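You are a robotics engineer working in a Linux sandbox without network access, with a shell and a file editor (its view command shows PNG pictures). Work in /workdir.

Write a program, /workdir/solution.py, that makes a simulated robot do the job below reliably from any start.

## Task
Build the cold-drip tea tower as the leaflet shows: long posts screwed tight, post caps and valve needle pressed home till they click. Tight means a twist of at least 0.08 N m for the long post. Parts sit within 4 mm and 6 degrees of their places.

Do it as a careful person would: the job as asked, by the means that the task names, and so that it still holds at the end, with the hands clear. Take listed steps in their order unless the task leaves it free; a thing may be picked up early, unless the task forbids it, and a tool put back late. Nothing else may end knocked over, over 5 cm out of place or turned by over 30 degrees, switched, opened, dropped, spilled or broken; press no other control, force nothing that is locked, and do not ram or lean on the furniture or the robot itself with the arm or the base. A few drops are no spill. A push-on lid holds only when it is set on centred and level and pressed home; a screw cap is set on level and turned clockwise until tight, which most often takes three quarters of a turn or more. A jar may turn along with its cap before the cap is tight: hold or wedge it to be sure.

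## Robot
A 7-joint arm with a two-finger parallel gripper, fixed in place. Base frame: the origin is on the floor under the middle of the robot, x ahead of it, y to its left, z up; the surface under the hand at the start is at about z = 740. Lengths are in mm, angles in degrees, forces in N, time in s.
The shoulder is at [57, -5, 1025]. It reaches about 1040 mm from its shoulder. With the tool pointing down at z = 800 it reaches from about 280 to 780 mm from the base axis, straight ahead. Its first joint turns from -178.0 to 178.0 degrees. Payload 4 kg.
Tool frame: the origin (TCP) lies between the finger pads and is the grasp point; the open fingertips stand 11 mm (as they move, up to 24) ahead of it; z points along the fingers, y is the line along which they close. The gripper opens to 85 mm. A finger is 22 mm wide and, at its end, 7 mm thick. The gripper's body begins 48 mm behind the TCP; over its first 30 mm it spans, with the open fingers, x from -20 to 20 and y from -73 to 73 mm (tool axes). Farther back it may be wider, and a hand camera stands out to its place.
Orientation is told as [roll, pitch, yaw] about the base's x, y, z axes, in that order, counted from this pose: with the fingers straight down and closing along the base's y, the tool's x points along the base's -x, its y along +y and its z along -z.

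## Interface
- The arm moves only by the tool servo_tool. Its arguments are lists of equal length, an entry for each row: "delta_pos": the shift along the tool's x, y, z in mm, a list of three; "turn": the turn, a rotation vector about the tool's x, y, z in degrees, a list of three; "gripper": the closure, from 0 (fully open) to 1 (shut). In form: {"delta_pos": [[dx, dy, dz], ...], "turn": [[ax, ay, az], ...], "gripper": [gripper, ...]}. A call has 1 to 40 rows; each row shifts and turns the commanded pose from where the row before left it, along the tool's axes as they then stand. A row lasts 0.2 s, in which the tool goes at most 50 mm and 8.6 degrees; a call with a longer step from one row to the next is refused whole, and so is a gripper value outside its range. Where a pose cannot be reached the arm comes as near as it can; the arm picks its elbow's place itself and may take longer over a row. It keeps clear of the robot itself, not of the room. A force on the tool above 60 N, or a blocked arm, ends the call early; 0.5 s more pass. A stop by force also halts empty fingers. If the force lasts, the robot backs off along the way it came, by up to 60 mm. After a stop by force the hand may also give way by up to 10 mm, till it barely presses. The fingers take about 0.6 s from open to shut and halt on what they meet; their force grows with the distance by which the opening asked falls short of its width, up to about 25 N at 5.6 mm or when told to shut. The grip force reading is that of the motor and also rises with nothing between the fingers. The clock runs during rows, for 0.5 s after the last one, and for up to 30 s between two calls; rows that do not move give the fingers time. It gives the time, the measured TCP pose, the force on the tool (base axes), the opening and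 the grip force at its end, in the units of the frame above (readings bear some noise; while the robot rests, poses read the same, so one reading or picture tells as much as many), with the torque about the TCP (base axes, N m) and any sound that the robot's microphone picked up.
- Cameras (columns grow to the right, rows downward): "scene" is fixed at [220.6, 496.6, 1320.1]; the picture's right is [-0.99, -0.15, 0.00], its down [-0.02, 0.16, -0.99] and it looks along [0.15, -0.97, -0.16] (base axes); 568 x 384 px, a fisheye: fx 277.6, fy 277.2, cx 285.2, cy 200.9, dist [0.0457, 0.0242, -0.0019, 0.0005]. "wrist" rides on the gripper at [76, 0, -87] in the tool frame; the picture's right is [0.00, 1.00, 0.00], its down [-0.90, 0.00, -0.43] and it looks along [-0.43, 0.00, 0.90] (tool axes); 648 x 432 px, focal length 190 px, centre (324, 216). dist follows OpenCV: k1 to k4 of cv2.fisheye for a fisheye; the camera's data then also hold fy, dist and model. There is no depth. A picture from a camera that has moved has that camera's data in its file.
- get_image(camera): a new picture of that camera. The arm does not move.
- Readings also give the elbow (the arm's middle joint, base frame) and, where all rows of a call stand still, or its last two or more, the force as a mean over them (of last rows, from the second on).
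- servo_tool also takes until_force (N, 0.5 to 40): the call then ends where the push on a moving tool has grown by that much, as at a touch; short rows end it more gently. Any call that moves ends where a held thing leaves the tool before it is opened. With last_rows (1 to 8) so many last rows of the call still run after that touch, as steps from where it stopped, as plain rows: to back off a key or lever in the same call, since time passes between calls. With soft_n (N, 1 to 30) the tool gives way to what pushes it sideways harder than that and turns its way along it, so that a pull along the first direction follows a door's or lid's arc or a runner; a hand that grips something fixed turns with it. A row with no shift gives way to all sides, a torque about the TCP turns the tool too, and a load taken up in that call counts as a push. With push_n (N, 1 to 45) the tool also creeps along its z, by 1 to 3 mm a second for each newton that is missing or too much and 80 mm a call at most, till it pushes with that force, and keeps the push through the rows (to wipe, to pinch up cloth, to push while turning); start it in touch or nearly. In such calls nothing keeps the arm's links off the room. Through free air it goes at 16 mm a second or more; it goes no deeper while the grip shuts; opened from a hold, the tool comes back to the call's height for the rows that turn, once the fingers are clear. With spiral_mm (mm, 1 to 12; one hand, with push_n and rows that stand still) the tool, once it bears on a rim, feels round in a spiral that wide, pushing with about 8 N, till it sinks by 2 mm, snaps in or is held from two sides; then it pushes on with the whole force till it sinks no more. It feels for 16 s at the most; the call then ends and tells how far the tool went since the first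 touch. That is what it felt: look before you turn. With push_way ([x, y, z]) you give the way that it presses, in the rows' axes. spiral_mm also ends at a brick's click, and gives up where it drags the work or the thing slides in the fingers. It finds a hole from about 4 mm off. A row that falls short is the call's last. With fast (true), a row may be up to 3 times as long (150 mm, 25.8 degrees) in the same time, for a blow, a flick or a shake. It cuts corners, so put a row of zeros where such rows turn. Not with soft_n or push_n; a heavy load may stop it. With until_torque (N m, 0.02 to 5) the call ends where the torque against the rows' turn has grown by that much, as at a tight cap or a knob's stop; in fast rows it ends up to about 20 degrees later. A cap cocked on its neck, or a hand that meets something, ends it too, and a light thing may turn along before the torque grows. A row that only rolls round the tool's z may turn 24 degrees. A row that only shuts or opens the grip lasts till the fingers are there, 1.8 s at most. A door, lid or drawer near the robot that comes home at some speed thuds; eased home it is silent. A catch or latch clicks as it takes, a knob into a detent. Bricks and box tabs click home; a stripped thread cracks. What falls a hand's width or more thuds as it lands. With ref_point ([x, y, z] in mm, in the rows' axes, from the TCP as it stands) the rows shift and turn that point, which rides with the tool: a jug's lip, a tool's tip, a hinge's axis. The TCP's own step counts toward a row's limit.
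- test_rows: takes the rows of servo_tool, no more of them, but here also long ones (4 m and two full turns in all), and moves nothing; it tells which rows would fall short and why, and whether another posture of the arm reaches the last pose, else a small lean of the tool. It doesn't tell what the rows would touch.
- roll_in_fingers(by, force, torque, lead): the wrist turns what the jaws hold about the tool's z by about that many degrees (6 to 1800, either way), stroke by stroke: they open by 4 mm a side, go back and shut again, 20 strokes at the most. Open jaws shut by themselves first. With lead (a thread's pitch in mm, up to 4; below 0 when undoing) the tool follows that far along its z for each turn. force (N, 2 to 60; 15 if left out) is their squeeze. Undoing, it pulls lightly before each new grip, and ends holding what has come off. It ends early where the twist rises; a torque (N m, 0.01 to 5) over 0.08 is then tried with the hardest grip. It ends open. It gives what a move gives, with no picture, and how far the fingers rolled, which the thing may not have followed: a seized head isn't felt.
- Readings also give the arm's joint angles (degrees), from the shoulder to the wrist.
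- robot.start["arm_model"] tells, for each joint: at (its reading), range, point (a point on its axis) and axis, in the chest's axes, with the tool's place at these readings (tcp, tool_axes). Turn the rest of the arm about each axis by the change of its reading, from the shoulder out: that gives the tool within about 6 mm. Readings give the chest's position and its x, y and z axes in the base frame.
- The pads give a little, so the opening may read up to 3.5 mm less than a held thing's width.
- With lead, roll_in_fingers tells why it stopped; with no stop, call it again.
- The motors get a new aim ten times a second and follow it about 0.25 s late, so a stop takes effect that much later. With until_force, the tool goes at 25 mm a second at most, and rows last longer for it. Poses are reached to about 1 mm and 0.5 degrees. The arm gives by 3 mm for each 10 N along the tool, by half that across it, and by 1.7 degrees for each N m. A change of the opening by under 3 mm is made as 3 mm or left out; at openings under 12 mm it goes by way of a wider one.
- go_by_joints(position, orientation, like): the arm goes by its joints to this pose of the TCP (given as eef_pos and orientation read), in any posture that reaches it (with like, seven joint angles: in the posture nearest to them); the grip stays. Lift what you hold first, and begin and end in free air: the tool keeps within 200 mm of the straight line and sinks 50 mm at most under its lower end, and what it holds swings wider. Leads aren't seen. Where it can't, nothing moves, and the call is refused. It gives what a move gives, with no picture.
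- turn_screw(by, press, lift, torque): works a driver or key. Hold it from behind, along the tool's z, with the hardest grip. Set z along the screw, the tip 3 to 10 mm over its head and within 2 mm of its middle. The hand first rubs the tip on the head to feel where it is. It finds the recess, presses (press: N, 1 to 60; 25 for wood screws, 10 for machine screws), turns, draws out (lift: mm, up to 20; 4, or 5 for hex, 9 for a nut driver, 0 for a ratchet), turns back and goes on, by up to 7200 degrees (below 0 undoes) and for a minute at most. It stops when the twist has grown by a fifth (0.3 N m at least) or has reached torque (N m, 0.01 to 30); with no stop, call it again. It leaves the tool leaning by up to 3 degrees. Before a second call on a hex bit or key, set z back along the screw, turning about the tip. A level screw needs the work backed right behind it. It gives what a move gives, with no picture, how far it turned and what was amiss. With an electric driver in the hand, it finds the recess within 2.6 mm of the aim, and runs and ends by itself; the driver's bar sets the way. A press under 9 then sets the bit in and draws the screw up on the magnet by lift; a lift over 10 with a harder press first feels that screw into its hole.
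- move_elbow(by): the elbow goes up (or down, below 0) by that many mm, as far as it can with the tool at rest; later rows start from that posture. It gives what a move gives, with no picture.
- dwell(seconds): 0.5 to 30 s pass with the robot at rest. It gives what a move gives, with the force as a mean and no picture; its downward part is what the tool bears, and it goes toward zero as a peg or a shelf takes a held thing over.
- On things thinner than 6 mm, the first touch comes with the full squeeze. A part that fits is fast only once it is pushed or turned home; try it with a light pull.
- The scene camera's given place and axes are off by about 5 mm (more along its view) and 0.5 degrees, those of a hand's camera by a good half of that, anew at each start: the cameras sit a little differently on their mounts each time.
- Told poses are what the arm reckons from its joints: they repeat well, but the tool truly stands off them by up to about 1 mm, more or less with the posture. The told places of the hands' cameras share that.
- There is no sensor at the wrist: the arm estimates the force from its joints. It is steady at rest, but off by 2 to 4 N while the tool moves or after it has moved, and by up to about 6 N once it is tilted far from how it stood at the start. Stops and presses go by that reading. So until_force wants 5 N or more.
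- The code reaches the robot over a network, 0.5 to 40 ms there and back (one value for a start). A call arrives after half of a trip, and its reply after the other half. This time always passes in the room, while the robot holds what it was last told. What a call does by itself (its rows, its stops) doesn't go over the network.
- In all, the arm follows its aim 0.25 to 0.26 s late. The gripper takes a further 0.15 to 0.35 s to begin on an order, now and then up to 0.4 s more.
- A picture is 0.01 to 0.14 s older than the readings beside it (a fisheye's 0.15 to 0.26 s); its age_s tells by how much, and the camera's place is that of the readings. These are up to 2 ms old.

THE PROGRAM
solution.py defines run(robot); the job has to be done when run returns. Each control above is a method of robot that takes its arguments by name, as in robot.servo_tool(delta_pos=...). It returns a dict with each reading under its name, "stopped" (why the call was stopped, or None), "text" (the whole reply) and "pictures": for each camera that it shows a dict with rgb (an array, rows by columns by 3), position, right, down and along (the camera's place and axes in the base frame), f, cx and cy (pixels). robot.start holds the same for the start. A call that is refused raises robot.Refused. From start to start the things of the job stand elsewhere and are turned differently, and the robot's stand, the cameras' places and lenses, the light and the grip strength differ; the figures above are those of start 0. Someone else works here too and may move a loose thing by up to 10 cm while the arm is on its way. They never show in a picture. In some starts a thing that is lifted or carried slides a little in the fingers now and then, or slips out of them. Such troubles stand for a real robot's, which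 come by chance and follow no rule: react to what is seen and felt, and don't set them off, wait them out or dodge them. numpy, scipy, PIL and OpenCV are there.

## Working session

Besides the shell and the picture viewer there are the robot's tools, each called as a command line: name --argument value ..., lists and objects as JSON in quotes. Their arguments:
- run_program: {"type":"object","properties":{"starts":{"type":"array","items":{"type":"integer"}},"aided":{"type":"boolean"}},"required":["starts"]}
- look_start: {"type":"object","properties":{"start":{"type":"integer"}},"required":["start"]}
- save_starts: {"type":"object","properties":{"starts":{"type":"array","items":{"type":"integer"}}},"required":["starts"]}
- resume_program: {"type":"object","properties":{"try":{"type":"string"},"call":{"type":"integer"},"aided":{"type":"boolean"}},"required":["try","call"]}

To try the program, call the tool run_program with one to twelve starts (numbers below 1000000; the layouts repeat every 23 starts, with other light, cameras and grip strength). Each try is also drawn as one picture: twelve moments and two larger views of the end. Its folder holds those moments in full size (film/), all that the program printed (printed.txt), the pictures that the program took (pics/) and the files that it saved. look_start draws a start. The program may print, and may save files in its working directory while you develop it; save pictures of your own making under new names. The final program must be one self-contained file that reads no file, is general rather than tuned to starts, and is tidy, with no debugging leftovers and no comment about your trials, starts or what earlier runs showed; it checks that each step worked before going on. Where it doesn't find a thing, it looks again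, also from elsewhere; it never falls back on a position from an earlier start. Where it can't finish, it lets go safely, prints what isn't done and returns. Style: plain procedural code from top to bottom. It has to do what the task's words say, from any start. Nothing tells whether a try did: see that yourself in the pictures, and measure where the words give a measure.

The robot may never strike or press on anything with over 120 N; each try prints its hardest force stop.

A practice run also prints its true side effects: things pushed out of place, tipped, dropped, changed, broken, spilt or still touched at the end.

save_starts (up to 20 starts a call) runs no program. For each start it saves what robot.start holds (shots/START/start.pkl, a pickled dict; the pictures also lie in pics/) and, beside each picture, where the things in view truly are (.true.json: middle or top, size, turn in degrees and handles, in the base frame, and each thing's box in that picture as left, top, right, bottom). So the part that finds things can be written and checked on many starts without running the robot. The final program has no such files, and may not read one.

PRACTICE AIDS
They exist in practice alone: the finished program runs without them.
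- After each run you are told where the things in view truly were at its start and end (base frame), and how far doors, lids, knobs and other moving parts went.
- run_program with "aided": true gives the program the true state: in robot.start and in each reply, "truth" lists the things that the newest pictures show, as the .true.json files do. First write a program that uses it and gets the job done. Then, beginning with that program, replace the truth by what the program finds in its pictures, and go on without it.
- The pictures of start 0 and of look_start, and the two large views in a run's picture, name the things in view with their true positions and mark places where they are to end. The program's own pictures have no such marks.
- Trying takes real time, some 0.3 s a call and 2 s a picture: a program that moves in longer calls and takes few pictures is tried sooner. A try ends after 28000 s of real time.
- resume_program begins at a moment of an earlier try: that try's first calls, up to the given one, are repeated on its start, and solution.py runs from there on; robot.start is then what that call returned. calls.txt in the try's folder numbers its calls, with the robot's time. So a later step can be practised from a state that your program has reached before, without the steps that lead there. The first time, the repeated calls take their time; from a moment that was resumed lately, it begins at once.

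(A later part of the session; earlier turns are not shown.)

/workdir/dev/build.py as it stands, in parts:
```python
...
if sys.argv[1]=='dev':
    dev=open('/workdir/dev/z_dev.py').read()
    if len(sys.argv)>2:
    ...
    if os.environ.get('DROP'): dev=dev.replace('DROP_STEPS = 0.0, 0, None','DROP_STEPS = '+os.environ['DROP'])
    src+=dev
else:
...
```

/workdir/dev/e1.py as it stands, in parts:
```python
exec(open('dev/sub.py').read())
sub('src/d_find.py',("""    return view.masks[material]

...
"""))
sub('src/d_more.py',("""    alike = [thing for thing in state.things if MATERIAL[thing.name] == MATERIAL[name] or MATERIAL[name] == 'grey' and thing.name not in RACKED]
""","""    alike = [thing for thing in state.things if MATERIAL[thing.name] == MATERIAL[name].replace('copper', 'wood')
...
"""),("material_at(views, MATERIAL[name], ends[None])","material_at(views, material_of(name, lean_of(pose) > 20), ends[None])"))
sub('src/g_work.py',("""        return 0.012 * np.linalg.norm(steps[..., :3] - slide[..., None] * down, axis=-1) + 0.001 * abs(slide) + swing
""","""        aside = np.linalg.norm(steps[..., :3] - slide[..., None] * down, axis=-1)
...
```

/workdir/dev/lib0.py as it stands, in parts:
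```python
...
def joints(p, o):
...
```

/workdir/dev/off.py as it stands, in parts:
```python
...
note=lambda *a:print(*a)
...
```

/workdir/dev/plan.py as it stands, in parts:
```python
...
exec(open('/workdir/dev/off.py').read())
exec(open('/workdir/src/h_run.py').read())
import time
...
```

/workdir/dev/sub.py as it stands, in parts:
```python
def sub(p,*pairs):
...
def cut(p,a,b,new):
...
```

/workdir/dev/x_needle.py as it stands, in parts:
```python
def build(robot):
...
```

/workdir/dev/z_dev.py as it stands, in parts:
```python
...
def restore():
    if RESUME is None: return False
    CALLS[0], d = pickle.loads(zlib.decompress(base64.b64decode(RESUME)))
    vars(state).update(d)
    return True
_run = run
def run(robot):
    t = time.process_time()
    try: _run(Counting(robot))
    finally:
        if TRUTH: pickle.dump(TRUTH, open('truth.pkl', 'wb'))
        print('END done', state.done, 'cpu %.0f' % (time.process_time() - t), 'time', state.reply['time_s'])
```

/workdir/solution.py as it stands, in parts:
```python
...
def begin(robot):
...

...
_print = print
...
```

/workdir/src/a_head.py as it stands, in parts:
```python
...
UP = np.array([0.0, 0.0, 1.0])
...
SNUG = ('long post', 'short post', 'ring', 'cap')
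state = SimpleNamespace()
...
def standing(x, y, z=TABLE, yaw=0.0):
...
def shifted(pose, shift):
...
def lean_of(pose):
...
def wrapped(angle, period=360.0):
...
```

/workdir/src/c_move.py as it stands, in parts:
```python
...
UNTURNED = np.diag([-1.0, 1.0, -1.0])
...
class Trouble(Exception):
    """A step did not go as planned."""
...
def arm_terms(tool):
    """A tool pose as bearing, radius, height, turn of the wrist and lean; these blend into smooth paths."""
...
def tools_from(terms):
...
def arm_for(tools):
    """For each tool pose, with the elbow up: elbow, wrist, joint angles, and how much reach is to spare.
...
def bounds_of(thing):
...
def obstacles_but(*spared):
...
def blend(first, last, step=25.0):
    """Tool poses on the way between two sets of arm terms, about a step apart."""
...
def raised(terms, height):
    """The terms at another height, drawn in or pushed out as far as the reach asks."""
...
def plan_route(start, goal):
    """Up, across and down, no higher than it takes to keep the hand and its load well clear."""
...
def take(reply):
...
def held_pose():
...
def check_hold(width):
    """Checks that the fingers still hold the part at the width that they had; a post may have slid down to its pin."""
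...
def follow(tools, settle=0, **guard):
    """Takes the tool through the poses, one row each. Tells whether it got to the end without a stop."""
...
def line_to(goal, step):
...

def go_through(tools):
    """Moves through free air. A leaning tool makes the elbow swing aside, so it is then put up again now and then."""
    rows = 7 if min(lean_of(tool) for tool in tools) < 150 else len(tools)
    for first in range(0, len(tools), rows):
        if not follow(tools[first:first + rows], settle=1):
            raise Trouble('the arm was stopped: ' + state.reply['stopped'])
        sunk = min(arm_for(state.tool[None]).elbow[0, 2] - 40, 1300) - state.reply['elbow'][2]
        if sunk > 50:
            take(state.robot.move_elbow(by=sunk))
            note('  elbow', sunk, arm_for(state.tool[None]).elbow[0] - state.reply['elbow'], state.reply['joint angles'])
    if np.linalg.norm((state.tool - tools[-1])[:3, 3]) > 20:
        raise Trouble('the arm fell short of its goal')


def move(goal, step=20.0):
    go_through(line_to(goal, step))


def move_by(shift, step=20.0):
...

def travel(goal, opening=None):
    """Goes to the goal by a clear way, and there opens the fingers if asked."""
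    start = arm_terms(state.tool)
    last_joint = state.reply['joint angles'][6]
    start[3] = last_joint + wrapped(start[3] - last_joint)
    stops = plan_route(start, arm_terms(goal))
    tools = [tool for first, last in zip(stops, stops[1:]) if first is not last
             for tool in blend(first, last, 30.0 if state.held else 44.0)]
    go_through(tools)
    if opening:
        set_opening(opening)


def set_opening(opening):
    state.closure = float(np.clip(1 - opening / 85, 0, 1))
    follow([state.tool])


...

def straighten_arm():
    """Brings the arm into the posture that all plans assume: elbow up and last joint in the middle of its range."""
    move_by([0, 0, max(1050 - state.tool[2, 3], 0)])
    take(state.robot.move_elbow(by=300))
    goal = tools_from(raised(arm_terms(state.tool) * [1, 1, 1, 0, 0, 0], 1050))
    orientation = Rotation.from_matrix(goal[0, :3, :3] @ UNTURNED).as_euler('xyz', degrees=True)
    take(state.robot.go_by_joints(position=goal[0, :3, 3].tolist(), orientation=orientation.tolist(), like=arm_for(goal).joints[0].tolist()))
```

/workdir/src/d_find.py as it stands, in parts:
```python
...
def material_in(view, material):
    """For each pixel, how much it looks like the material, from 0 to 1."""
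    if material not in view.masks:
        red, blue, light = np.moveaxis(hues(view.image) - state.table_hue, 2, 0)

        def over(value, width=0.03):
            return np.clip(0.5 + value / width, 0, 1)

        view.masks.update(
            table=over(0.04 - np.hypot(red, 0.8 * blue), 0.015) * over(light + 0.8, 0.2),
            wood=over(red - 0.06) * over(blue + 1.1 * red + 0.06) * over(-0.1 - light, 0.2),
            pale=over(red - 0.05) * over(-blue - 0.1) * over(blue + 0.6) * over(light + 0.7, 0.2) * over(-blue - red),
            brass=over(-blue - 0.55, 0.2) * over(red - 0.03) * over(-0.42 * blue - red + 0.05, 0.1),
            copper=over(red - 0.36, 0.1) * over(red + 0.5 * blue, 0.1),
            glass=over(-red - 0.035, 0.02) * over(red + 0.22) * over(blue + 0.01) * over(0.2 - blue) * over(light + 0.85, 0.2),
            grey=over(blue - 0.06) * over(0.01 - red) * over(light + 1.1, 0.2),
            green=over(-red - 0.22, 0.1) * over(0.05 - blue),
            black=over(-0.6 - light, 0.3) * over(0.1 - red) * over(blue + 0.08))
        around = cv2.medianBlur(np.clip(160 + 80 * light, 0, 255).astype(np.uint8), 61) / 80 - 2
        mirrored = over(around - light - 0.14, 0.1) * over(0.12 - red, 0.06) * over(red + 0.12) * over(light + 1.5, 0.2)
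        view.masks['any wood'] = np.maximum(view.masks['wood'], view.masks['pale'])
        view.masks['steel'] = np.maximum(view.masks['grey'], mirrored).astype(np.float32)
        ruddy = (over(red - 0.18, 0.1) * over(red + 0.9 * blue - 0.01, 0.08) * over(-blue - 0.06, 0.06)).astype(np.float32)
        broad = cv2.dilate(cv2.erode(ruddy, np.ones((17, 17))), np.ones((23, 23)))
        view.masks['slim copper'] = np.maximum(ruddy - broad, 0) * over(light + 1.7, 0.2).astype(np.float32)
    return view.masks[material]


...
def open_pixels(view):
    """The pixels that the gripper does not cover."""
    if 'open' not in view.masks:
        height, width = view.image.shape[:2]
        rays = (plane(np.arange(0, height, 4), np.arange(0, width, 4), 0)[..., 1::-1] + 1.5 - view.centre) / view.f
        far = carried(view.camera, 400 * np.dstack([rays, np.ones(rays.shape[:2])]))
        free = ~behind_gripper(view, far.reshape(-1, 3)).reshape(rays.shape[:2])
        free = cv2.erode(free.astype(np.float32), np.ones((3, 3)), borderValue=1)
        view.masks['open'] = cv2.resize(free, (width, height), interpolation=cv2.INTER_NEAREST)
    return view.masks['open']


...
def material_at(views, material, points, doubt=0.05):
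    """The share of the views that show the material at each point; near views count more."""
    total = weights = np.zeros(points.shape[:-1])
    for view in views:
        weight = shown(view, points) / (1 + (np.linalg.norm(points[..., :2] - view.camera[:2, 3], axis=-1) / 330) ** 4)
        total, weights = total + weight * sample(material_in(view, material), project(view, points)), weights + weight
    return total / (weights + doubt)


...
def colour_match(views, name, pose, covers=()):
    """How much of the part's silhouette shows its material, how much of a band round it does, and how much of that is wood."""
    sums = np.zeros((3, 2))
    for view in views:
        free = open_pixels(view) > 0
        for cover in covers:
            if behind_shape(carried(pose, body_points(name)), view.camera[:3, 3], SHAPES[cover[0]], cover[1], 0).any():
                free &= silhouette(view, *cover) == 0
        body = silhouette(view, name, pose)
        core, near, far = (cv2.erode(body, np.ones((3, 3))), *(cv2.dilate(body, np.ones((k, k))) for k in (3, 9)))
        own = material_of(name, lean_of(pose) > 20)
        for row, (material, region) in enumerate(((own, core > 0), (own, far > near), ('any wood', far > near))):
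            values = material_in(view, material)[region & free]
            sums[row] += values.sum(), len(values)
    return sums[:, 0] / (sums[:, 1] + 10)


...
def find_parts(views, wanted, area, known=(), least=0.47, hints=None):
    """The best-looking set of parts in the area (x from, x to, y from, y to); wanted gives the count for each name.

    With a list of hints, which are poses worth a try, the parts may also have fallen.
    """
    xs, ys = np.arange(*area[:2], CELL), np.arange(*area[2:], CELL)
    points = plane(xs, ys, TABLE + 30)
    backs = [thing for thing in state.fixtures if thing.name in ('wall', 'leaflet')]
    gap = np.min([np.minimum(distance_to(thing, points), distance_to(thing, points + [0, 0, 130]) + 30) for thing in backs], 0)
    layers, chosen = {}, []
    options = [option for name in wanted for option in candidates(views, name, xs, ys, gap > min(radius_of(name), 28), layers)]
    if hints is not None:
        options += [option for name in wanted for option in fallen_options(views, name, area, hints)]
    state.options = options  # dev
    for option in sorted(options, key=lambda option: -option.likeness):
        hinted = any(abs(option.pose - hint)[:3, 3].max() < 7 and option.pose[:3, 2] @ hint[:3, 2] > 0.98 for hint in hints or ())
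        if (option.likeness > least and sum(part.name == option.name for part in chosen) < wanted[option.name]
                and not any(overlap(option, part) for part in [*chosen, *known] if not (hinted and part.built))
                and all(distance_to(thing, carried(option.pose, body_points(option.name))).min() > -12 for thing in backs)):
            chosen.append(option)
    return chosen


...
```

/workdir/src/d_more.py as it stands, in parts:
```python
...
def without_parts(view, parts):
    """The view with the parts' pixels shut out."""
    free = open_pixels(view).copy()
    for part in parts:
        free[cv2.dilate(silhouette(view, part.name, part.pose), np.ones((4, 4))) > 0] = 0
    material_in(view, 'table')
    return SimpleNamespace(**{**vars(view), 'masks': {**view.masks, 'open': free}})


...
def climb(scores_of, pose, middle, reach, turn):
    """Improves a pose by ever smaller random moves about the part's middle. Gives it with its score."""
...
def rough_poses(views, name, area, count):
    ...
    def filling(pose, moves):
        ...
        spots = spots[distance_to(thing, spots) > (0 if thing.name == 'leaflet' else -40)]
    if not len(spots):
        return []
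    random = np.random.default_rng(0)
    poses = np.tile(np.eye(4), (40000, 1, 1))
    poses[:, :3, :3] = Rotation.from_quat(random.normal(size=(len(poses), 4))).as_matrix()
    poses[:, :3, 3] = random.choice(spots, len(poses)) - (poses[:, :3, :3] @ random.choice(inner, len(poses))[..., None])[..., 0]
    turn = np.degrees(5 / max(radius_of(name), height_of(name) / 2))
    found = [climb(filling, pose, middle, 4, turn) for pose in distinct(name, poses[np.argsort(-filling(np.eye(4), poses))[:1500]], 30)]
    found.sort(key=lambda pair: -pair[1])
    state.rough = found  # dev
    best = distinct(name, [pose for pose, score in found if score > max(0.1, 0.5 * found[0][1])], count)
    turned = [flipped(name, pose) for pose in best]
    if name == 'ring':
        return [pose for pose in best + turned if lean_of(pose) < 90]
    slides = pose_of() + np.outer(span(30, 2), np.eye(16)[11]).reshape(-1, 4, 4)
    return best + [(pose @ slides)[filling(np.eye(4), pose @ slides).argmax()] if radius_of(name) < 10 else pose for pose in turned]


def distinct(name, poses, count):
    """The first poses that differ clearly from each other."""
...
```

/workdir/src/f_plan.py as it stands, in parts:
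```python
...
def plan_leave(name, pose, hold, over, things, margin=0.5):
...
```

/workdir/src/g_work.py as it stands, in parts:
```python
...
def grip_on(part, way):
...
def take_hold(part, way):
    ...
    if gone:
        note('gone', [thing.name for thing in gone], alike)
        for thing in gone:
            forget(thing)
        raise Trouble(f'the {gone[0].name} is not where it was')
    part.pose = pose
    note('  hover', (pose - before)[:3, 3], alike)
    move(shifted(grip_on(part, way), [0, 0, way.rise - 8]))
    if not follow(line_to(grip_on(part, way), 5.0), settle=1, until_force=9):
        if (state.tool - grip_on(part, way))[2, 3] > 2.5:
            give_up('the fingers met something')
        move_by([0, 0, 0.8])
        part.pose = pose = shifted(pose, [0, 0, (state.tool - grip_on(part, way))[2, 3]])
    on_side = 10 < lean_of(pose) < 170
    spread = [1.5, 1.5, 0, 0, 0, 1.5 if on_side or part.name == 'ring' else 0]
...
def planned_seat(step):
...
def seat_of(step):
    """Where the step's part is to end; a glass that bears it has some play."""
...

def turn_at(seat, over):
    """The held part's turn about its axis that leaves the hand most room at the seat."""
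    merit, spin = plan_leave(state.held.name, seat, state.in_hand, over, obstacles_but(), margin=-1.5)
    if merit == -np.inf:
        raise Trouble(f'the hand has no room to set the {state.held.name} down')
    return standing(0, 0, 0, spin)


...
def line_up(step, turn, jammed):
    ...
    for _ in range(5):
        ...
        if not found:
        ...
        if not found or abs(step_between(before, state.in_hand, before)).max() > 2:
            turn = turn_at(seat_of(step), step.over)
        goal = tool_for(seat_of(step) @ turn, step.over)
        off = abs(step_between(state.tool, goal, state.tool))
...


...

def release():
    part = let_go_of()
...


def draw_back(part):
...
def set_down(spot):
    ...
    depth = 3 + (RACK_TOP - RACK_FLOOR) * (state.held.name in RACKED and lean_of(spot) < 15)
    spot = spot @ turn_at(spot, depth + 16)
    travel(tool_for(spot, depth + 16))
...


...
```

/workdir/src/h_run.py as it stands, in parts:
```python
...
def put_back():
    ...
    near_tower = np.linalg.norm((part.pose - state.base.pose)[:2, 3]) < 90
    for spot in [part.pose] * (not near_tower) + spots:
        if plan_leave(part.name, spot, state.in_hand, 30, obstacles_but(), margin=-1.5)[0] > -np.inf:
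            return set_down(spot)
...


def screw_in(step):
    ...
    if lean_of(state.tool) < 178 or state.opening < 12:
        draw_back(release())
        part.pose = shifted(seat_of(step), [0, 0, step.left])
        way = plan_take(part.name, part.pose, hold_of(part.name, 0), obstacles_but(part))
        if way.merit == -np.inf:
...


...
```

```bash
cd /workdir; cp -r src /tmp/src_before_040; python - <<'E'
exec(open('dev/sub.py').read())
# memory
sub('src/d_find.py',
("""        view.masks.update(
            table=""","""        masks = dict(
            table="""),
("""        view.masks['any wood'] = np.maximum(view.masks['wood'], view.masks['pale'])
        view.masks['steel'] = np.maximum(view.masks['grey'], mirrored).astype(np.float32)
""","""        masks['any wood'] = np.maximum(masks['wood'], masks['pale'])
        masks['steel'] = np.maximum(masks['grey'], mirrored)
"""),
("""        view.masks['slim copper'] = np.maximum(ruddy - broad, 0) * over(light + 1.7, 0.2).astype(np.float32)
""","""        masks['slim copper'] = np.maximum(ruddy - broad, 0) * over(light + 1.7, 0.2)
        view.masks.update({key: np.round(255 * mask).astype(np.uint8) for key, mask in masks.items()})
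"""),
("how much it looks like the material, from 0 to 1.\"\"\"\n    if material not in view.masks","how much it looks like the material, from 0 to 255.\"\"\"\n    if material not in view.masks"),
("free = cv2.erode(free.astype(np.float32), np.ones((3, 3)), borderValue=1)","free = cv2.erode(free.astype(np.uint8), np.ones((3, 3)), borderValue=1)"),
("weights + weight\n    return total / (weights + doubt)","weights + weight\n    return total / 255 / (weights + doubt)"),
("sums[row] += values.sum(), len(values)","sums[row] += values.sum() / 255, len(values)"),
)
sub('src/d_more.py',
("""    \"\"\"The view with the parts' pixels shut out.\"\"\"""","""    \"\"\"The view's colours alone, with the parts' pixels shut out.\"\"\""""),
("{**vars(view), 'masks': {**view.masks, 'open': free}}","{**vars(view), 'slope': None, 'masks': {**view.masks, 'open': free}}"),
("""    found = [climb(filling, pose, middle, 4, turn) for pose in distinct(name, poses[np.argsort(-filling(np.eye(4), poses))[:1500]], 30)]
""","""    scores = np.concatenate([filling(np.eye(4), some) for some in np.split(poses, 20)])
    found = [climb(filling, pose, middle, 4, turn) for pose in distinct(name, poses[np.argsort(-scores)[:1500]], 30)]
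"""),
("""    state.rough = found  # dev
""",""),
)
sub('src/d_find.py',("""    state.options = options  # dev
""",""))
# wrist flip
cut('src/c_move.py','def go_through(tools):','def move(goal','''def follow_far(tools, **guard):
    """Follows a long way. A leaning tool makes the elbow swing aside, which may flip the wrist, so it is put up now and then."""
    nearly_straight = arm_for(np.array(tools)).joints[:, 5].min() < 33
    rows = 5 if nearly_straight else 7 if min(lean_of(tool) for tool in tools) < 150 else len(tools)
    for first in range(0, len(tools), rows):
        if not follow(tools[first:first + rows], settle=1, **guard):
            return False
        aside = arm_for(state.tool[None]).elbow[0] - state.reply['elbow']
        sunk = min(aside[2] - 40, 1300 - state.reply['elbow'][2]) > 50
        if sunk or state.reply['joint angles'][5] < 26 and np.linalg.norm(aside) > 40:
            j = state.reply['joint angles']  # dev
            take(state.robot.move_elbow(by=aside[2] + 10))
            note('  elbow', aside, arm_for(state.tool[None]).elbow[0] - state.reply['elbow'], j, state.reply['joint angles'])
    return True


def go_through(tools):
    """Moves through free air."""
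    if not follow_far(tools):
        raise Trouble('the arm was stopped: ' + state.reply['stopped'])
    if np.linalg.norm((state.tool - tools[-1])[:3, 3]) > 20:
        raise Trouble('the arm fell short of its goal')


''')
cut('src/c_move.py','def travel(goal','def set_opening','''def go_by_route(start, goal):
    stops = plan_route(start, goal)
    go_through([tool for first, last in zip(stops, stops[1:]) if first is not last
                for tool in blend(first, last, 30.0 if state.held else 44.0)])


def straighten_arm():
    """Brings the arm, high up, into the posture that all plans assume: elbow up and last joint in the middle of its range."""
    start, width = arm_terms(state.tool), state.opening
    height = max([1050] + [bounds_of(thing)[1][2] + 150 for thing in state.things])
    go_by_route(start, raised(start, height))
    take(state.robot.move_elbow(by=300))
    goal = tools_from(raised(start * [1, 1, 1, 0, 0, 0], height))
    orientation = Rotation.from_matrix(goal[0, :3, :3] @ UNTURNED).as_euler('xyz', degrees=True)
    take(state.robot.go_by_joints(position=goal[0, :3, 3].tolist(), orientation=orientation.tolist(), like=arm_for(goal).joints[0].tolist()))
    if state.held:
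        check_hold(width)


def travel(goal, opening=None):
    """Goes to the goal by a clear way, and there opens the fingers if asked."""
    if state.reply['joint angles'][5] < 0:
        note('FLIPPED', state.reply['joint angles'])
        straighten_arm()
    start = arm_terms(state.tool)
    last_joint = state.reply['joint angles'][6]
    start[3] = last_joint + wrapped(start[3] - last_joint)
    go_by_route(start, arm_terms(goal))
    if opening:
        set_opening(opening)


''')
s=open('src/c_move.py').read()
i=s.rindex('\n\ndef straighten_arm():')
open('src/c_move.py','w').write(s[:i].rstrip('\n')+'\n')
sub('src/g_work.py',
("if not follow(line_to(grip_on(part, way), 5.0), settle=1, until_force=9):","if not follow_far(line_to(grip_on(part, way), 5.0), until_force=9):"),
('''def turn_at(seat, over):
    """The held part's turn about its axis that leaves the hand most room at the seat."""
    merit, spin = plan_leave(state.held.name, seat, state.in_hand, over, obstacles_but(), margin=-1.5)
    if merit == -np.inf:
        raise Trouble(f'the hand has no room to set the {state.held.name} down')
    return standing(0, 0, 0, spin)
''','''def turn_at(seat, over, short):
    """The held part's turn about its axis that leaves the hand most room at the seat, or else a little short of it."""
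    for above in np.arange(0, short + 0.1, 2.5):
        merit, spin = plan_leave(state.held.name, shifted(seat, above * UP), state.in_hand, over, obstacles_but(), margin=-1.5)
        if merit > -np.inf:
            return standing(0, 0, 0, spin)
    raise Trouble(f'the hand has no room to set the {state.held.name} down')
'''),
("            turn = turn_at(seat_of(step), step.over)","            turn = turn_at(seat_of(step), step.over, step.left)"),
("    turn = turn_at(seat_of(step), step.over)\n    travel","    turn = turn_at(seat_of(step), step.over, step.left)\n    travel"),
("spot @ turn_at(spot, depth + 16)","spot @ turn_at(spot, depth + 16, 10)"),
('''def release():''','''def centre_in_seat(step):
    """Draws the held part to the tower's axis, since its play and that of the glass under it would add up."""
    off = (planned_seat(step) - held_pose())[:3, 3] * [1, 1, 0]
    if np.linalg.norm(off) > 1:
        move_by(off, 0.5)
        note('  centred', off, (planned_seat(step) - held_pose())[:2, 3], state.reply['wrist_force'])


def release():'''),
)
sub('src/h_run.py',
("""    for spot in [part.pose] * (not near_tower) + spots:
        if plan_leave(part.name, spot, state.in_hand, 30, obstacles_but(), margin=-1.5)[0] > -np.inf:""",
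"""    for above, spot in itertools.product((0, 10), [part.pose] * (not near_tower) + spots):
        if plan_leave(part.name, shifted(spot, above * UP), state.in_hand, 30, obstacles_but(), margin=-1.5)[0] > -np.inf:"""),
("""    else:
        draw_back(release())
    check_seated""","""    else:
        if step.name not in SNUG:
            centre_in_seat(step)
        draw_back(release())
    check_seated"""),
)
sub('dev/z_dev.py',("'time', state.reply['time_s'])","'time', state.reply['time_s'], 'MB', __import__('resource').getrusage(0).ru_maxrss // 1024)"))
E
cat dev/sub.py; tail -12 src/c_move.py; grep -n "masks\|material_in" dev/*.py | head; python dev/build.py dev; cat dev/off.py | sed -n 1,111p | cut -c1-200 | grep -n "def \|^[A-Za-z]"
```

```text
def sub(p,*pairs):
    p='/workdir/src/'+p if '/' not in p else p
    s=open(p).read()
    for a,b in pairs:
        assert a in s,(p,a)
        s=s.replace(a,b)
    open(p,'w').write(s)
def cut(p,a,b,new):
    p='/workdir/src/'+p if '/' not in p else p;s=open(p).read();i=s.index(a);j=s.index(b,i+1) if b else len(s)
    open(p,'w').write(s[:i]+new+s[j:])


def box(name, pose, half_size):
    return SimpleNamespace(name=name, pose=pose, half_size=np.array(half_size, float))


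def begin(robot):
    state.robot, state.mount, state.closure = robot, np.zeros(7), 0.0
    state.things, state.held, state.clicks, state.done = [], None, 0, 0
    state.first_views, state.maybe_there = [], []
    state.fixtures = [box('table', pose_of([600, 0, TABLE - 50]), [2000, 2000, 50])]
    take(robot.start)
dev/e1.py:2:sub('src/d_find.py',("""    return view.masks[material]
dev/e1.py:10:        view.masks['slim copper'] = np.maximum(ruddy - broad, 0) * over(light + 1.7, 0.2).astype(np.float32)
dev/e1.py:11:    return view.masks[material]
dev/s4.py:15:    m=material_in(v,'glass')[b[1]:b[3],b[0]:b[2]];ims.append(cv2.resize((np.dstack([m]*3)*255).astype(np.uint8),ims[-1].shape[1::-1]))
dev/s6.py:9:cv2.imwrite('v/a.png',np.hstack([m*255,mean_over(m,disc(30))*255]+[cv2.resize(material_in(v,'glass')*255,(260,len(xs))) for v in near]))
2:import sys,glob,json,os,pickle
3:sys.path.insert(0,'/workdir/dev')
4:import geo
5:for f in sorted(glob.glob('/workdir/src/[a-y]_*.py')): exec(compile(open(f).read(),f,'exec'),globals())
6:note=lambda *a:print(*a)
7:heard=lambda r:0
8:np.set_printoptions(precision=2,suppress=True,linewidth=170)
9:state.mount=np.zeros(7);state.first_views=[];state.maybe_there=[]
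10:MOUNT=pose_of([76.35,0,-86.0],np.array([[0,1,0],[-.9026,0,-.4305],[-.4305,0,.9026]]).T)
11:def V(path,opening=85):
13:def pics(run): return sorted(glob.glob(f'/workdir/runs/{run}/pics/*wrist.png'))
14:def overlay(v,parts,sc=4,pad=12,covers=(),box=None):
28:def sheet(ims,out,cols=4):
33:def P6(p): return np.r_[p[:3,3],turn_of(p[:3,:3])]
34:def AX(p): return np.r_[p[:3,3],np.degrees(p[:2,2])]
35:def dims(views,name,pose,covers=(),wins=(2,1.5,1,1),free=np.array([3,3,0,0,0,1])):
59:NAMES={'tower base':'base','shelf ring':'ring','glass carafe':'carafe','carafe funnel':'funnel','short leaf glass':'leaf glass','tall water glass':'water glass','stemmed leaf filter':'filter','drip sp
60:def truth_of(run):
68:SURVEYS=[os.path.basename(r) for r in sorted(glob.glob('/workdir/runs/014_*')) if os.path.exists(r+'/truth.pkl')]
69:def CK(run,step):
71:def PV(run,call,opening=85):
74:def TR(run,call,name=None):
77:def raw(v,box,sc=4):
80:def PV(run,call,opening=85):
86:import re
87:def calls(run,step):
93:def PV(run,call,opening=85):
99:def DROPS(prefix='027'):
108:def USE(d):
```

```bash
cd /workdir; python - <<'E'
exec(open('dev/sub.py').read())
sub('dev/z_dev.py',("    vars(state).update(d)\n","    vars(state).update(d)\n    pass  # EXTRA\n"))
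sub('dev/build.py',("    src+=dev","    if os.environ.get('EXTRA'): dev=dev.replace('pass  # EXTRA',os.environ['EXTRA'])\n    src+=dev"))
E
EXTRA="state.first_views=[]; f=[t for t in state.things if t.name=='filter'][0]; f.pose=resting('filter',*(np.array([676.71+0.7,30.51-2.7])+37*np.radians([-47.57,-28.78])),104,np.degrees(np.arctan2(-28.78,-47.57))); T=pose_of([648.1, 9.2, 773.3],Rotation.from_euler('xyz',[0.4, -37.7, 31.7],degrees=True).as_matrix()@UNTURNED); state.held=f; state.in_hand=np.linalg.inv(T)@f.pose; state.closure=1.0; CALLS[0]=262; note('inhand',P6(state.in_hand)); state.stop_at=9; STEPS[9:]=[]" python dev/build.py dev 039_start66 7; sed -n 1,140p runs/039_start66/log.txt | awk '/STEP 7/,0' | cut -c1-220 | head -30
```

```text
resume at call 201
[201] STEP 7 filter
[201]   way [ 322.29 -338.09  740.      0.     -0.  ] merit 19.94 open 26 tilt 0.0 terms [-52.2 427.9 824.    2.2  -0.    0. ]
[204]   hover [0.27 0.2  0.  ] 0.82
[207]   close [-0.18  0.24  0.  ] 0.94 off [-0.15  0.11  0.48 -0.28 -0.09  0.1 ]
[208]   width 8.0
[208]   in hand [-0.68 -0.    0.2  -0.   -0.1   0.  ]
[210]     STOP FORCED: the held thing left the tool
[210] PRINT Trouble: the filter slipped out of the fingers
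[227]   guess filter [ 374. -393.  752.] 104 0.74
[227] found again [('filter', array([ 374., -393.,  752.]), 104, -48, 0.62)]
[227] ASIDE filter [ 350.07 -366.49  761.2    37.15  -41.36] [676.72  30.58 761.2  -47.57 -28.78] 104.0
[227]   way [ 350.07 -366.49  761.2    37.15  -41.36] merit 7.57 open 26 tilt 104.0 terms [-51.07 498.6  770.7    5.43  -9.68  -0.71]
[230]   hover [-0.33 -0.24  0.  ] 0.62
[233]   close [0.05 0.64 0.  ] 0.66 off [-0.02  1.44 -0.73  0.09  0.16  0.02]
[235]   width 8.0
[235]   in hand [-0.21 -0.   -0.11  0.    0.02  0.  ]
[239]   held [ 0.3   0.01  0.56 -0.01  0.06  0.  ] 0.4 free [ 0.19  0.06  0.77 -0.    0.42  0.  ] 0.47
[239]     SLID
[243]     at 6.0 [-0.21  0.22 -0.83  0.15 -0.15  0.26]
[245]     short -0.53 [-0.01 -0.08] [-0.6, -1.1, 3.0] [0.1, -0.1, -0.04]
[248] ASIDE filter [676.71  30.51 761.2  -47.57 -28.78] [546. 332. 740.   0.   0.] 0.0
[248]   way [676.71  30.51 761.2  -47.57 -28.78] merit -14.44 open 26 tilt 66.0 terms [   1.21  586.96  772.63 -150.04   18.98  -32.92]
[251]   hover [ 0.79 -2.06 -0.  ] 0.53
[254]   close [-0.11 -0.69 -0.  ] 0.43 off [-0.09 -0.19  0.76  0.41 -0.34 -0.07]
[255]   width 8.0
[255]   in hand [ 0.48  0.    0.38  0.   -0.3   0.  ]
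[259]   elbow 67.9 [ 17.01 193.72  77.09] [-47.3, 50.1, -61.5, 100.0, -144.5, -25.4, 32.9]
[261]   elbow 62.0 [ 14.72 173.33  62.71] [-41.8, 49.8, -55.2, 94.3, -168.6, -31.1, 81.5]
[263]   elbow 78.9 [ 10.87 177.09  70.46] [-39.2, 53.7, -56.6, 89.1, -172.2, -38.7, 112.1]
[265]   elbow 101.42 [  4.16 180.17  78.42] [-35.7, 58.1, -58.5, 82.9, -172.8, -47.2, 139.8]
```

resume_program --try "039_start66" --call 262 --aided true

```text
start 66: the program ran to its end; ended at 750 s after 54 calls; force stops 0; side effects: none; picture: runs/040_start66/film.png
truly, at the start (base frame, mm): tower base middle [464.0, 130.0, 757.0], turned -90.0 degrees; short post middle [353.0, 483.0, 791.0], turned 94.0 degrees; short post middle [403.0, 486.0, 791.0], turned 94.0 degrees; short post middle [453.0, 490.0, 791.0], turned 94.0 degrees; shelf ring middle [349.0, 342.0, 747.0], turned 110.0 degrees; shelf ring middle [541.0, 342.0, 747.0], turned 160.0 degrees; glass carafe middle [642.0, 50.0, 779.0], turned 39.0 degrees; carafe funnel middle [425.0, -125.0, 748.0], turned 68.0 degrees; short leaf glass middle [746.0, -66.0, 776.0], turned -113.0 degrees; tall water glass middle [688.0, -242.0, 787.0], turned 48.0 degrees; stemmed leaf filter middle [323.0, -339.0, 777.0], turned -129.0 degrees; drip spreader middle [310.0, 81.0, 748.0], turned 153.0 degrees; ice grid middle [456.0, -37.0, 773.0], turned -20.0 degrees; wooden lid middle [327.0, -78.0, 748.0], turned 28.0 degrees; long post middle [350.0, 531.0, 827.0], turned 94.0 degrees; post cap middle [374.0, -282.0, 750.0], turned -79.0 degrees
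truly, at the end (base frame, mm): tower base middle [464.0, 130.0, 757.0], turned -90.0 degrees; short post middle [353.0, 483.0, 791.0], turned 94.0 degrees; short post middle [403.0, 486.0, 791.0], turned 94.0 degrees; short post middle [453.0, 490.0, 791.0], turned 94.0 degrees; shelf ring middle [349.0, 342.0, 747.0], turned 110.0 degrees; shelf ring middle [465.0, 131.0, 906.0], turned 150.0 degrees; glass carafe middle [464.0, 131.0, 803.0], turned 97.0 degrees; carafe funnel middle [464.0, 131.0, 843.0], turned 53.0 degrees; short leaf glass middle [465.0, 131.0, 894.0], turned -88.0 degrees; tall water glass middle [688.0, -242.0, 787.0], turned 48.0 degrees; stemmed leaf filter middle [648.0, 104.0, 752.0], turned -170.0 degrees; drip spreader middle [310.0, 81.0, 748.0], turned 153.0 degrees; wooden lid middle [327.0, -78.0, 748.0], turned 28.0 degrees; long post middle [530.0, 131.0, 845.0], turned 49.0 degrees; long post middle [431.0, 73.0, 845.0], turned 87.0 degrees; long post middle [431.0, 187.0, 845.0], turned 95.0 degrees
Trouble: it found no way there; nothing moved
Trouble: it found no way there; nothing moved
Trouble: it found no way there; nothing moved
Trouble: it found no way there; nothing moved
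Trouble: it found no way there; nothing moved
Trouble: it found no way there; nothing moved
Trouble: it found no way there; nothing moved
Trouble: it found no way there; nothing moved
Stopped: it found no way there; nothing moved
Not done: filter, spreader
Trouble: it found no way there; nothing moved
END done 7 cpu 5 time 749.9 MB 131
```

```bash
cd /workdir; python - <<'E'
exec(open('dev/sub.py').read())
cut('src/c_move.py','def straighten_arm():','def travel(goal','''def straighten_arm():
    """Brings the arm, high up, into the posture that all plans assume: elbow up and last joint in the middle of its range.

    A wrist that has flipped over can turn back only where it is nearly straight.
    """
    start, width = arm_terms(state.tool), state.opening
    height = max([1050] + [bounds_of(thing)[1][2] + 150 for thing in state.things])
    terms = raised(np.array([np.clip(start[0], -20, 20), 500, height, start[3], 0, 0]), height)
    while state.reply['joint angles'][5] < 0 and arm_for(tools_from(terms)).joints[0, 5] > 33:
        terms[5] -= 3
    go_by_route(start, terms)
    take(state.robot.move_elbow(by=300))
    goal = tools_from(terms * [1, 1, 1, 0, 1, 1])
    orientation = Rotation.from_matrix(goal[0, :3, :3] @ UNTURNED).as_euler('xyz', degrees=True)
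    take(state.robot.go_by_joints(position=goal[0, :3, 3].tolist(), orientation=orientation.tolist(), like=arm_for(goal).joints[0].tolist()))
    if state.held:
        check_hold(width)


''')
E
EXTRA="state.first_views=[]; f=[t for t in state.things if t.name=='filter'][0]; f.pose=resting('filter',*(np.array([676.71+0.7,30.51-2.7])+37*np.radians([-47.57,-28.78])),104,np.degrees(np.arctan2(-28.78,-47.57))); T=pose_of([648.1, 9.2, 773.3],Rotation.from_euler('xyz',[0.4, -37.7, 31.7],degrees=True).as_matrix()@UNTURNED); state.held=f; state.in_hand=np.linalg.inv(T)@f.pose; state.closure=1.0; CALLS[0]=262; note('inhand',P6(state.in_hand)); state.stop_at=9; STEPS[9:]=[]" python dev/build.py dev 039_start66 7; cut -c1-220 runs/040_start66/moves.txt | head -8
```

```text
resume at call 201
264 servo_tool 7 696.7 [637.0, 107.4, 1080.6] [-31.2, -26.4, 121.8] J [-43.2, 52.1, -82.5, 73.4, -155.0, -64.0, 90.5] E [291.9, -233.1, 1287.8] F [-0.2, -1.6, -0.3] 8.0 None []
265 move_elbow 0 698.3 [637.5, 107.4, 1080.3] [-31.1, -26.4, 121.8] J [-40.1, 43.1, -64.8, 73.3, -174.7, -61.2, 103.9] E [271.1, -190.0, 1336.0] F [1.9, -1.3, 1.0] 8.0 None ['out of reach, approached as far as the arm ca
266 move_elbow 0 699.1 [637.5, 107.4, 1080.3] [-31.1, -26.4, 121.8] J [-40.1, 43.1, -64.8, 73.3, -174.6, -61.2, 103.9] E [271.1, -190.0, 1336.0] F [2.0, -1.0, 0.9] 8.0 None ['out of reach, approached as far as the arm ca
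269 servo_tool 2 700.6 [637.5, 107.4, 1080.3] [-31.1, -26.4, 121.8] J [-40.1, 43.1, -64.8, 73.3, -174.6, -61.2, 103.9] E [271.1, -190.0, 1336.0] F [1.9, -1.1, 1.0] 8.0 None []
270 move_elbow 0 701.5 [637.5, 107.4, 1080.3] [-31.1, -26.4, 121.8] J [-40.1, 43.1, -64.8, 73.3, -174.6, -61.2, 103.9] E [271.1, -190.0, 1336.0] F [2.1, -1.2, 0.9] 8.0 None ['out of reach, approached as far as the arm ca
271 move_elbow 0 702.3 [637.5, 107.4, 1080.3] [-31.1, -26.4, 121.8] J [-40.1, 43.1, -64.8, 73.3, -174.6, -61.2, 103.9] E [271.1, -190.0, 1336.0] F [1.8, -1.1, 1.0] 8.0 None ['out of reach, approached as far as the arm ca
274 servo_tool 2 703.8 [637.5, 107.4, 1080.3] [-31.1, -26.4, 121.8] J [-40.1, 43.1, -64.8, 73.3, -174.6, -61.2, 103.9] E [271.1, -190.0, 1336.0] F [2.2, -1.1, 1.1] 8.0 None []
275 move_elbow 0 704.6 [637.5, 107.4, 1080.3] [-31.1, -26.4, 121.8] J [-40.1, 43.1, -64.8, 73.3, -174.6, -61.2, 103.9] E [271.1, -190.0, 1336.0] F [1.7, -1.2, 1.2] 8.0 None ['out of reach, approached as far as the arm ca
```

resume_program --try "039_start66" --call 262 --aided true

```text
start 66: the program ran to its end; ended at 743 s after 56 calls; force stops 0; side effects: none; picture: runs/041_start66/film.png
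truly, at the start (base frame, mm): tower base middle [464.0, 130.0, 757.0], turned -90.0 degrees; short post middle [353.0, 483.0, 791.0], turned 94.0 degrees; short post middle [403.0, 486.0, 791.0], turned 94.0 degrees; short post middle [453.0, 490.0, 791.0], turned 94.0 degrees; shelf ring middle [349.0, 342.0, 747.0], turned 110.0 degrees; shelf ring middle [541.0, 342.0, 747.0], turned 160.0 degrees; glass carafe middle [642.0, 50.0, 779.0], turned 39.0 degrees; carafe funnel middle [425.0, -125.0, 748.0], turned 68.0 degrees; short leaf glass middle [746.0, -66.0, 776.0], turned -113.0 degrees; tall water glass middle [688.0, -242.0, 787.0], turned 48.0 degrees; stemmed leaf filter middle [323.0, -339.0, 777.0], turned -129.0 degrees; drip spreader middle [310.0, 81.0, 748.0], turned 153.0 degrees; ice grid middle [456.0, -37.0, 773.0], turned -20.0 degrees; wooden lid middle [327.0, -78.0, 748.0], turned 28.0 degrees; long post middle [350.0, 531.0, 827.0], turned 94.0 degrees; post cap middle [374.0, -282.0, 750.0], turned -79.0 degrees
truly, at the end (base frame, mm): tower base middle [464.0, 130.0, 757.0], turned -90.0 degrees; short post middle [353.0, 483.0, 791.0], turned 94.0 degrees; short post middle [403.0, 486.0, 791.0], turned 94.0 degrees; short post middle [453.0, 490.0, 791.0], turned 94.0 degrees; shelf ring middle [349.0, 342.0, 747.0], turned 110.0 degrees; shelf ring middle [463.0, 131.0, 906.0], turned 150.0 degrees; glass carafe middle [464.0, 131.0, 803.0], turned 97.0 degrees; short leaf glass middle [464.0, 132.0, 894.0], turned -88.0 degrees; tall water glass middle [688.0, -242.0, 787.0], turned 48.0 degrees; stemmed leaf filter middle [769.0, 261.0, 755.0], turned 55.0 degrees; drip spreader middle [310.0, 81.0, 748.0], turned 153.0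 degrees; wooden lid middle [327.0, -78.0, 748.0], turned 28.0 degrees; long post middle [530.0, 131.0, 845.0], turned 49.0 degrees; long post middle [431.0, 73.0, 845.0], turned 87.0 degrees; long post middle [431.0, 187.0, 845.0], turned 95.0 degrees; copper valve needle middle [303.0, 480.0, 805.0], turned 94.0 degrees
Trouble: it found no way there; nothing moved
Trouble: it found no way there; nothing moved
Trouble: it found no way there; nothing moved
Trouble: it found no way there; nothing moved
Trouble: it found no way there; nothing moved
Trouble: it found no way there; nothing moved
Trouble: it found no way there; nothing moved
Trouble: it found no way there; nothing moved
Stopped: it found no way there; nothing moved
Not done: filter, spreader
Trouble: it found no way there; nothing moved
END done 7 cpu 4 time 742.9 MB 127
```

```bash
cd /workdir; cut -c1-250 runs/041_start66/moves.txt | head -16; cut -c1-250 runs/041_start66/log.txt | head -20
```

```text
264 servo_tool 6 696.5 [576.0, 95.8, 1031.5] [-32.9, -1.3, 114.8] J [-47.6, 28.5, -73.1, 104.0, -144.3, -37.1, 76.1] E [184.0, -151.0, 1398.0] F [1.3, -0.2, -0.1] 8.0 None []
265 move_elbow 0 698.1 [575.9, 96.1, 1031.2] [-32.9, -1.3, 114.8] J [-39.5, 20.5, -56.1, 104.2, -165.3, -32.4, 94.2] E [165.1, -96.9, 1421.0] F [2.2, -1.5, 0.7] 8.0 None ['out of reach, approached as far as the arm can: row 1']
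266 servo_tool 3 699.2 [551.7, 90.6, 1080.0] [-35.4, 7.9, 111.6] J [-47.6, 10.6, -66.3, 106.6, -157.9, -34.4, 84.5] E [100.9, -58.9, 1440.0] F [0.4, -0.5, 0.7] 8.0 None []
267 move_elbow 0 700.1 [551.7, 90.7, 1079.8] [-35.4, 7.8, 111.6] J [-47.6, 10.6, -66.2, 106.6, -157.9, -34.4, 84.5] E [101.1, -59.1, 1438.9] F [0.5, -0.5, 0.5] 8.0 None []
268 move_elbow 0 700.9 [551.7, 90.7, 1079.8] [-35.4, 7.8, 111.6] J [-47.6, 10.6, -66.2, 106.6, -157.9, -34.4, 84.5] E [101.1, -59.1, 1438.9] F [0.3, -0.5, 0.7] 8.0 None ['out of reach, approached as far as the arm can: row 1']
271 servo_tool 2 702.4 [551.7, 90.7, 1079.9] [-35.4, 7.8, 111.6] J [-47.6, 10.6, -66.2, 106.6, -157.9, -34.4, 84.5] E [101.1, -59.1, 1438.9] F [0.2, -0.7, 0.6] 8.0 None []
272 move_elbow 0 703.3 [552.0, 90.2, 1080.5] [-35.4, 7.8, 111.6] J [-45.9, 9.8, -63.7, 106.5, -160.2, -34.1, 86.5] E [99.1, -53.1, 1440.2] F [1.0, 1.3, 0.5] 8.0 None []
273 move_elbow 0 704.1 [552.0, 90.2, 1080.4] [-35.4, 7.8, 111.6] J [-45.9, 9.8, -63.7, 106.5, -160.1, -34.1, 86.5] E [99.0, -54.0, 1439.9] F [0.8, 1.2, 0.5] 8.0 None ['out of reach, approached as far as the arm can: row 1']
276 servo_tool 2 705.5 [552.0, 90.2, 1080.3] [-35.1, 8.5, 111.6] J [-44.8, 9.7, -63.0, 106.4, -159.0, -34.6, 85.5] E [100.0, -52.0, 1440.0] F [1.2, 1.3, 1.2] 8.0 None []
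277 move_elbow 0 706.4 [552.0, 90.2, 1080.3] [-35.1, 8.5, 111.6] J [-44.8, 9.7, -63.0, 106.4, -159.0, -34.6, 85.6] E [100.0, -52.0, 1440.0] F [1.2, 1.4, 1.3] 8.0 None []
278 move_elbow 0 707.2 [552.0, 90.3, 1080.3] [-35.1, 8.5, 111.6] J [-44.8, 9.7, -63.0, 106.4, -159.0, -34.6, 85.6] E [100.0, -52.0, 1440.0] F [1.6, 1.5, 1.3] 8.0 None ['out of reach, approached as far as the arm can: row 1']
281 servo_tool 2 708.6 [552.0, 90.0, 1079.3] [-35.4, 7.8, 111.6] J [-45.8, 9.9, -63.5, 106.7, -159.9, -33.9, 86.3] E [100.1, -54.0, 1440.2] F [0.3, 0.3, 0.5] 8.0 None []
282 move_elbow 0 709.4 [552.0, 90.0, 1079.4] [-35.3, 7.8, 111.6] J [-45.7, 9.9, -63.5, 106.7, -159.9, -33.9, 86.3] E [100.1, -54.0, 1440.2] F [0.3, 0.5, 0.4] 8.0 None []
283 move_elbow 0 710.3 [552.0, 90.0, 1079.3] [-35.3, 7.8, 111.6] J [-45.7, 9.9, -63.5, 106.7, -159.9, -33.9, 86.3] E [100.1, -54.0, 1440.2] F [0.2, 0.2, 0.4] 8.0 None ['out of reach, approached as far as the arm can: row 1']
286 servo_tool 2 711.7 [552.0, 90.3, 1080.4] [-34.9, 8.0, 111.7] J [-45.1, 10.1, -63.3, 106.1, -159.4, -35.0, 86.0] E [102.0, -53.8, 1439.9] F [-0.8, 0.3, -1.7] 8.0 None []
287 move_elbow 0 712.5 [552.0, 90.3, 1080.4] [-34.9, 8.0, 111.7] J [-45.1, 10.0, -63.3, 106.1, -159.5, -35.0, 86.0] E [102.0, -53.8, 1439.9] F [-1.0, 0.2, -1.7] 8.0 None []
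[262] inhand [ -20.07    0.22   30.8  -150.01    0.07  -97.98]
[262] STEP 7 filter
[263]   held [ 0.05 -0.66 -0.22 -0.05 -0.14 -0.  ] 0.58 free [-0.25 -0.67  1.6  -0.07  0.19 -0.  ] 0.66
[263]     SLID
[263] FLIPPED [-43.8, 63.0, -72.6, 88.9, -147.3, -43.2, 92.8]
[265]   elbow [-36.53 155.77  38.38] [-17.57 101.74  15.37] [-47.6, 28.5, -73.1, 104.0, -144.3, -37.1, 76.1] [-39.5, 20.5, -56.1, 104.2, -165.3, -32.4, 94.2]
[267]   elbow [-16.45  63.35   4.87] [-16.49  63.55   5.96] [-47.6, 10.6, -66.3, 106.6, -157.9, -34.4, 84.5] [-47.6, 10.6, -66.2, 106.6, -157.9, -34.4, 84.5]
[269] PRINT Trouble: it found no way there; nothing moved
[270]   held [-0.07 -0.1  -0.08 -0.01 -0.   -0.  ] 0.56 free [ 0.02 -0.1  -1.27 -0.02 -0.48 -0.  ] 0.64
[270]     SLID
[270] FLIPPED [-47.6, 10.6, -66.2, 106.6, -157.9, -34.4, 84.5]
[272]   elbow [-16.53  63.55   5.96] [-14.55  57.5    4.66] [-47.6, 10.6, -66.2, 106.6, -157.9, -34.4, 84.5] [-45.9, 9.8, -63.7, 106.5, -160.2, -34.1, 86.5]
[274] PRINT Trouble: it found no way there; nothing moved
[275]   held [ 0.02 -0.03 -0.   -0.01  0.01 -0.  ] 0.65 free [ 0.12 -0.02 -0.11 -0.01  0.13 -0.  ] 0.63
[275] FLIPPED [-45.9, 9.8, -63.7, 106.5, -160.1, -34.1, 86.5]
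[277]   elbow [-14.95  56.76   4.83] [-14.95  56.76   4.83] [-44.8, 9.7, -63.0, 106.4, -159.0, -34.6, 85.5] [-44.8, 9.7, -63.0, 106.4, -159.0, -34.6, 85.6]
[279] PRINT Trouble: it found no way there; nothing moved
[280]   held [ 0.01  0.02 -0.01 -0.01 -0.   -0.  ] 0.65 free [ 0.06  0.03 -0.07 -0.01  0.05 -0.  ] 0.67
[280] FLIPPED [-44.8, 9.7, -63.0, 106.4, -159.0, -34.6, 85.6]
[282]   elbow [-15.12  58.46   4.63] [-14.88  58.51   4.62] [-45.8, 9.9, -63.5, 106.7, -159.9, -33.9, 86.3] [-45.7, 9.9, -63.5, 106.7, -159.9, -33.9, 86.3]
```

```bash
cd /workdir; python dev/build.py dev; cat >> solution.py <<'E'
def run(robot):
    begin(robot); state.closure=1.0
    def J(): return state.reply['joint angles']
    def gbj(terms,like=True):
        goal=tools_from(np.array(terms,float))
        o=Rotation.from_matrix(goal[0,:3,:3]@UNTURNED).as_euler('xyz',degrees=True)
        k=dict(position=goal[0,:3,3].tolist(),orientation=o.tolist())
        if like: k['like']=arm_for(goal).joints[0].tolist()
        try:
            take(robot.go_by_joints(**k)); _print('ok',terms,like,arm_for(goal).joints[0].round(),J(),state.reply['text'][-300:]); return J()[5]>0
        except robot.Refused as e: _print('refused',terms,like,arm_for(goal).joints[0].round(),e)
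    t=arm_terms(state.tool); _print(t,J())
    for terms in ([t[0],500,1080,t[3],0,t[5]],[t[0],500,1080,-60,0,t[5]],[t[0],500,1000,0,0,t[5]+10],[t[0],500,1000,t[3],0,0],[t[0],600,1080,0,0,-45],[t[0]-40,500,1080,0,0,0],[t[0]-40,500,950,-90,0,0]):
        if gbj(terms): break
E
```

```text
(no output)
```

resume_program --try "041_start66" --call 268 --aided true

```text
start 66: the program ran to its end; ended at 701 s after 7 calls; force stops 0; side effects: dt filter is still touched; picture: runs/042_start66/film.png
truly, at the start (base frame, mm): tower base middle [464.0, 130.0, 757.0], turned -90.0 degrees; short post middle [353.0, 483.0, 791.0], turned 94.0 degrees; short post middle [403.0, 486.0, 791.0], turned 94.0 degrees; short post middle [453.0, 490.0, 791.0], turned 94.0 degrees; shelf ring middle [349.0, 342.0, 747.0], turned 110.0 degrees; shelf ring middle [541.0, 342.0, 747.0], turned 160.0 degrees; glass carafe middle [642.0, 50.0, 779.0], turned 39.0 degrees; carafe funnel middle [425.0, -125.0, 748.0], turned 68.0 degrees; short leaf glass middle [746.0, -66.0, 776.0], turned -113.0 degrees; tall water glass middle [688.0, -242.0, 787.0], turned 48.0 degrees; stemmed leaf filter middle [323.0, -339.0, 777.0], turned -129.0 degrees; drip spreader middle [310.0, 81.0, 748.0], turned 153.0 degrees; ice grid middle [456.0, -37.0, 773.0], turned -20.0 degrees; wooden lid middle [327.0, -78.0, 748.0], turned 28.0 degrees; long post middle [350.0, 531.0, 827.0], turned 94.0 degrees; post cap middle [374.0, -282.0, 750.0], turned -79.0 degrees
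truly, at the end (base frame, mm): tower base middle [464.0, 130.0, 757.0], turned -90.0 degrees; short post middle [353.0, 483.0, 791.0], turned 94.0 degrees; short post middle [403.0, 486.0, 791.0], turned 94.0 degrees; short post middle [453.0, 490.0, 791.0], turned 94.0 degrees; shelf ring middle [349.0, 342.0, 747.0], turned 110.0 degrees; shelf ring middle [465.0, 131.0, 906.0], turned 150.0 degrees; glass carafe middle [464.0, 131.0, 803.0], turned 97.0 degrees; carafe funnel middle [464.0, 131.0, 843.0], turned 53.0 degrees; short leaf glass middle [465.0, 131.0, 894.0], turned -88.0 degrees; tall water glass middle [688.0, -242.0, 787.0], turned 48.0 degrees; stemmed leaf filter middle [567.0, 79.0, 1069.0], turned -146.0 degrees; drip spreader middle [310.0, 81.0, 748.0], turned 153.0 degrees; ice grid middle [456.0, -37.0, 773.0], turned -20.0 degrees; wooden lid middle [327.0, -78.0, 748.0], turned 28.0 degrees; long post middle [530.0, 131.0, 845.0], turned 49.0 degrees; long post middle [431.0, 73.0, 845.0], turned 87.0 degrees
[  10.46  499.8  1079.9   -76.36    0.21  -36.14] [-47.6, 10.6, -66.2, 106.6, -157.9, -34.4, 84.5]
refused [np.float64(10.455573220484021), 500, 1080, np.float64(-76.36281732591588), 0, np.float64(-36.138637120326884)] True [ 10.   3.   0. 108.   0.  32. -76.] it found no way there; nothing moved
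refused [np.float64(10.455573220484021), 500, 1080, -60, 0, np.float64(-36.138637120326884)] True [ 10.   3.   0. 108.   0.  32. -60.] it found no way there; nothing moved
refused [np.float64(10.455573220484021), 500, 1000, 0, 0, np.float64(-26.138637120326884)] True [ 10.  13.   0. 108.   0.  34.  -0.] it found no way there; nothing moved
refused [np.float64(10.455573220484021), 500, 1000, np.float64(-76.36281732591588), 0, 0] True [ 10.  28.   0.  78.  -0.  74. -76.] it found no way there; nothing moved
refused [np.float64(10.455573220484021), 600, 1080, 0, 0, -45] True [ 10.  13.   0. 102.   0.  20.  -0.] it found no way there; nothing moved
refused [np.float64(-29.54442677951598), 500, 1080, 0, 0, 0] True [-30.  26.   0.  66.   0.  88.   0.] it found no way there; nothing moved
refused [np.float64(-29.54442677951598), 500, 950, -90, 0, 0] True [-30.  30.   0.  84.  -0.  66. -90.] it found no way there; nothing moved
```

```bash
cd /workdir; python dev/build.py dev; cat >> solution.py <<'E'
def run(robot):
    begin(robot); state.closure=1.0
    def J(): return state.reply['joint angles']
    t=arm_terms(state.tool); _print(t,J())
    cur=t.copy()
    side=-np.sign(J()[4])
    for terms in ([t[0],650,1080,-90,0,-30],[t[0],650,1080,-90,25*side,-56],[t[0],650,1080,-90,-25*side,-56],[t[0],650,1080,-90,0,-20],[t[0],550,1080,0,0,0]):
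        terms=np.array(terms,float)
        follow(list(blend(cur,terms,40)),settle=1); cur=terms
        _print(terms,arm_for(tools_from(terms)).joints[0].round(),J(),(state.tool-tools_from(terms)[0])[:3,3].round())
        take(robot.move_elbow(by=300)); _print('   ',J())
E
```

```text
(no output)
```

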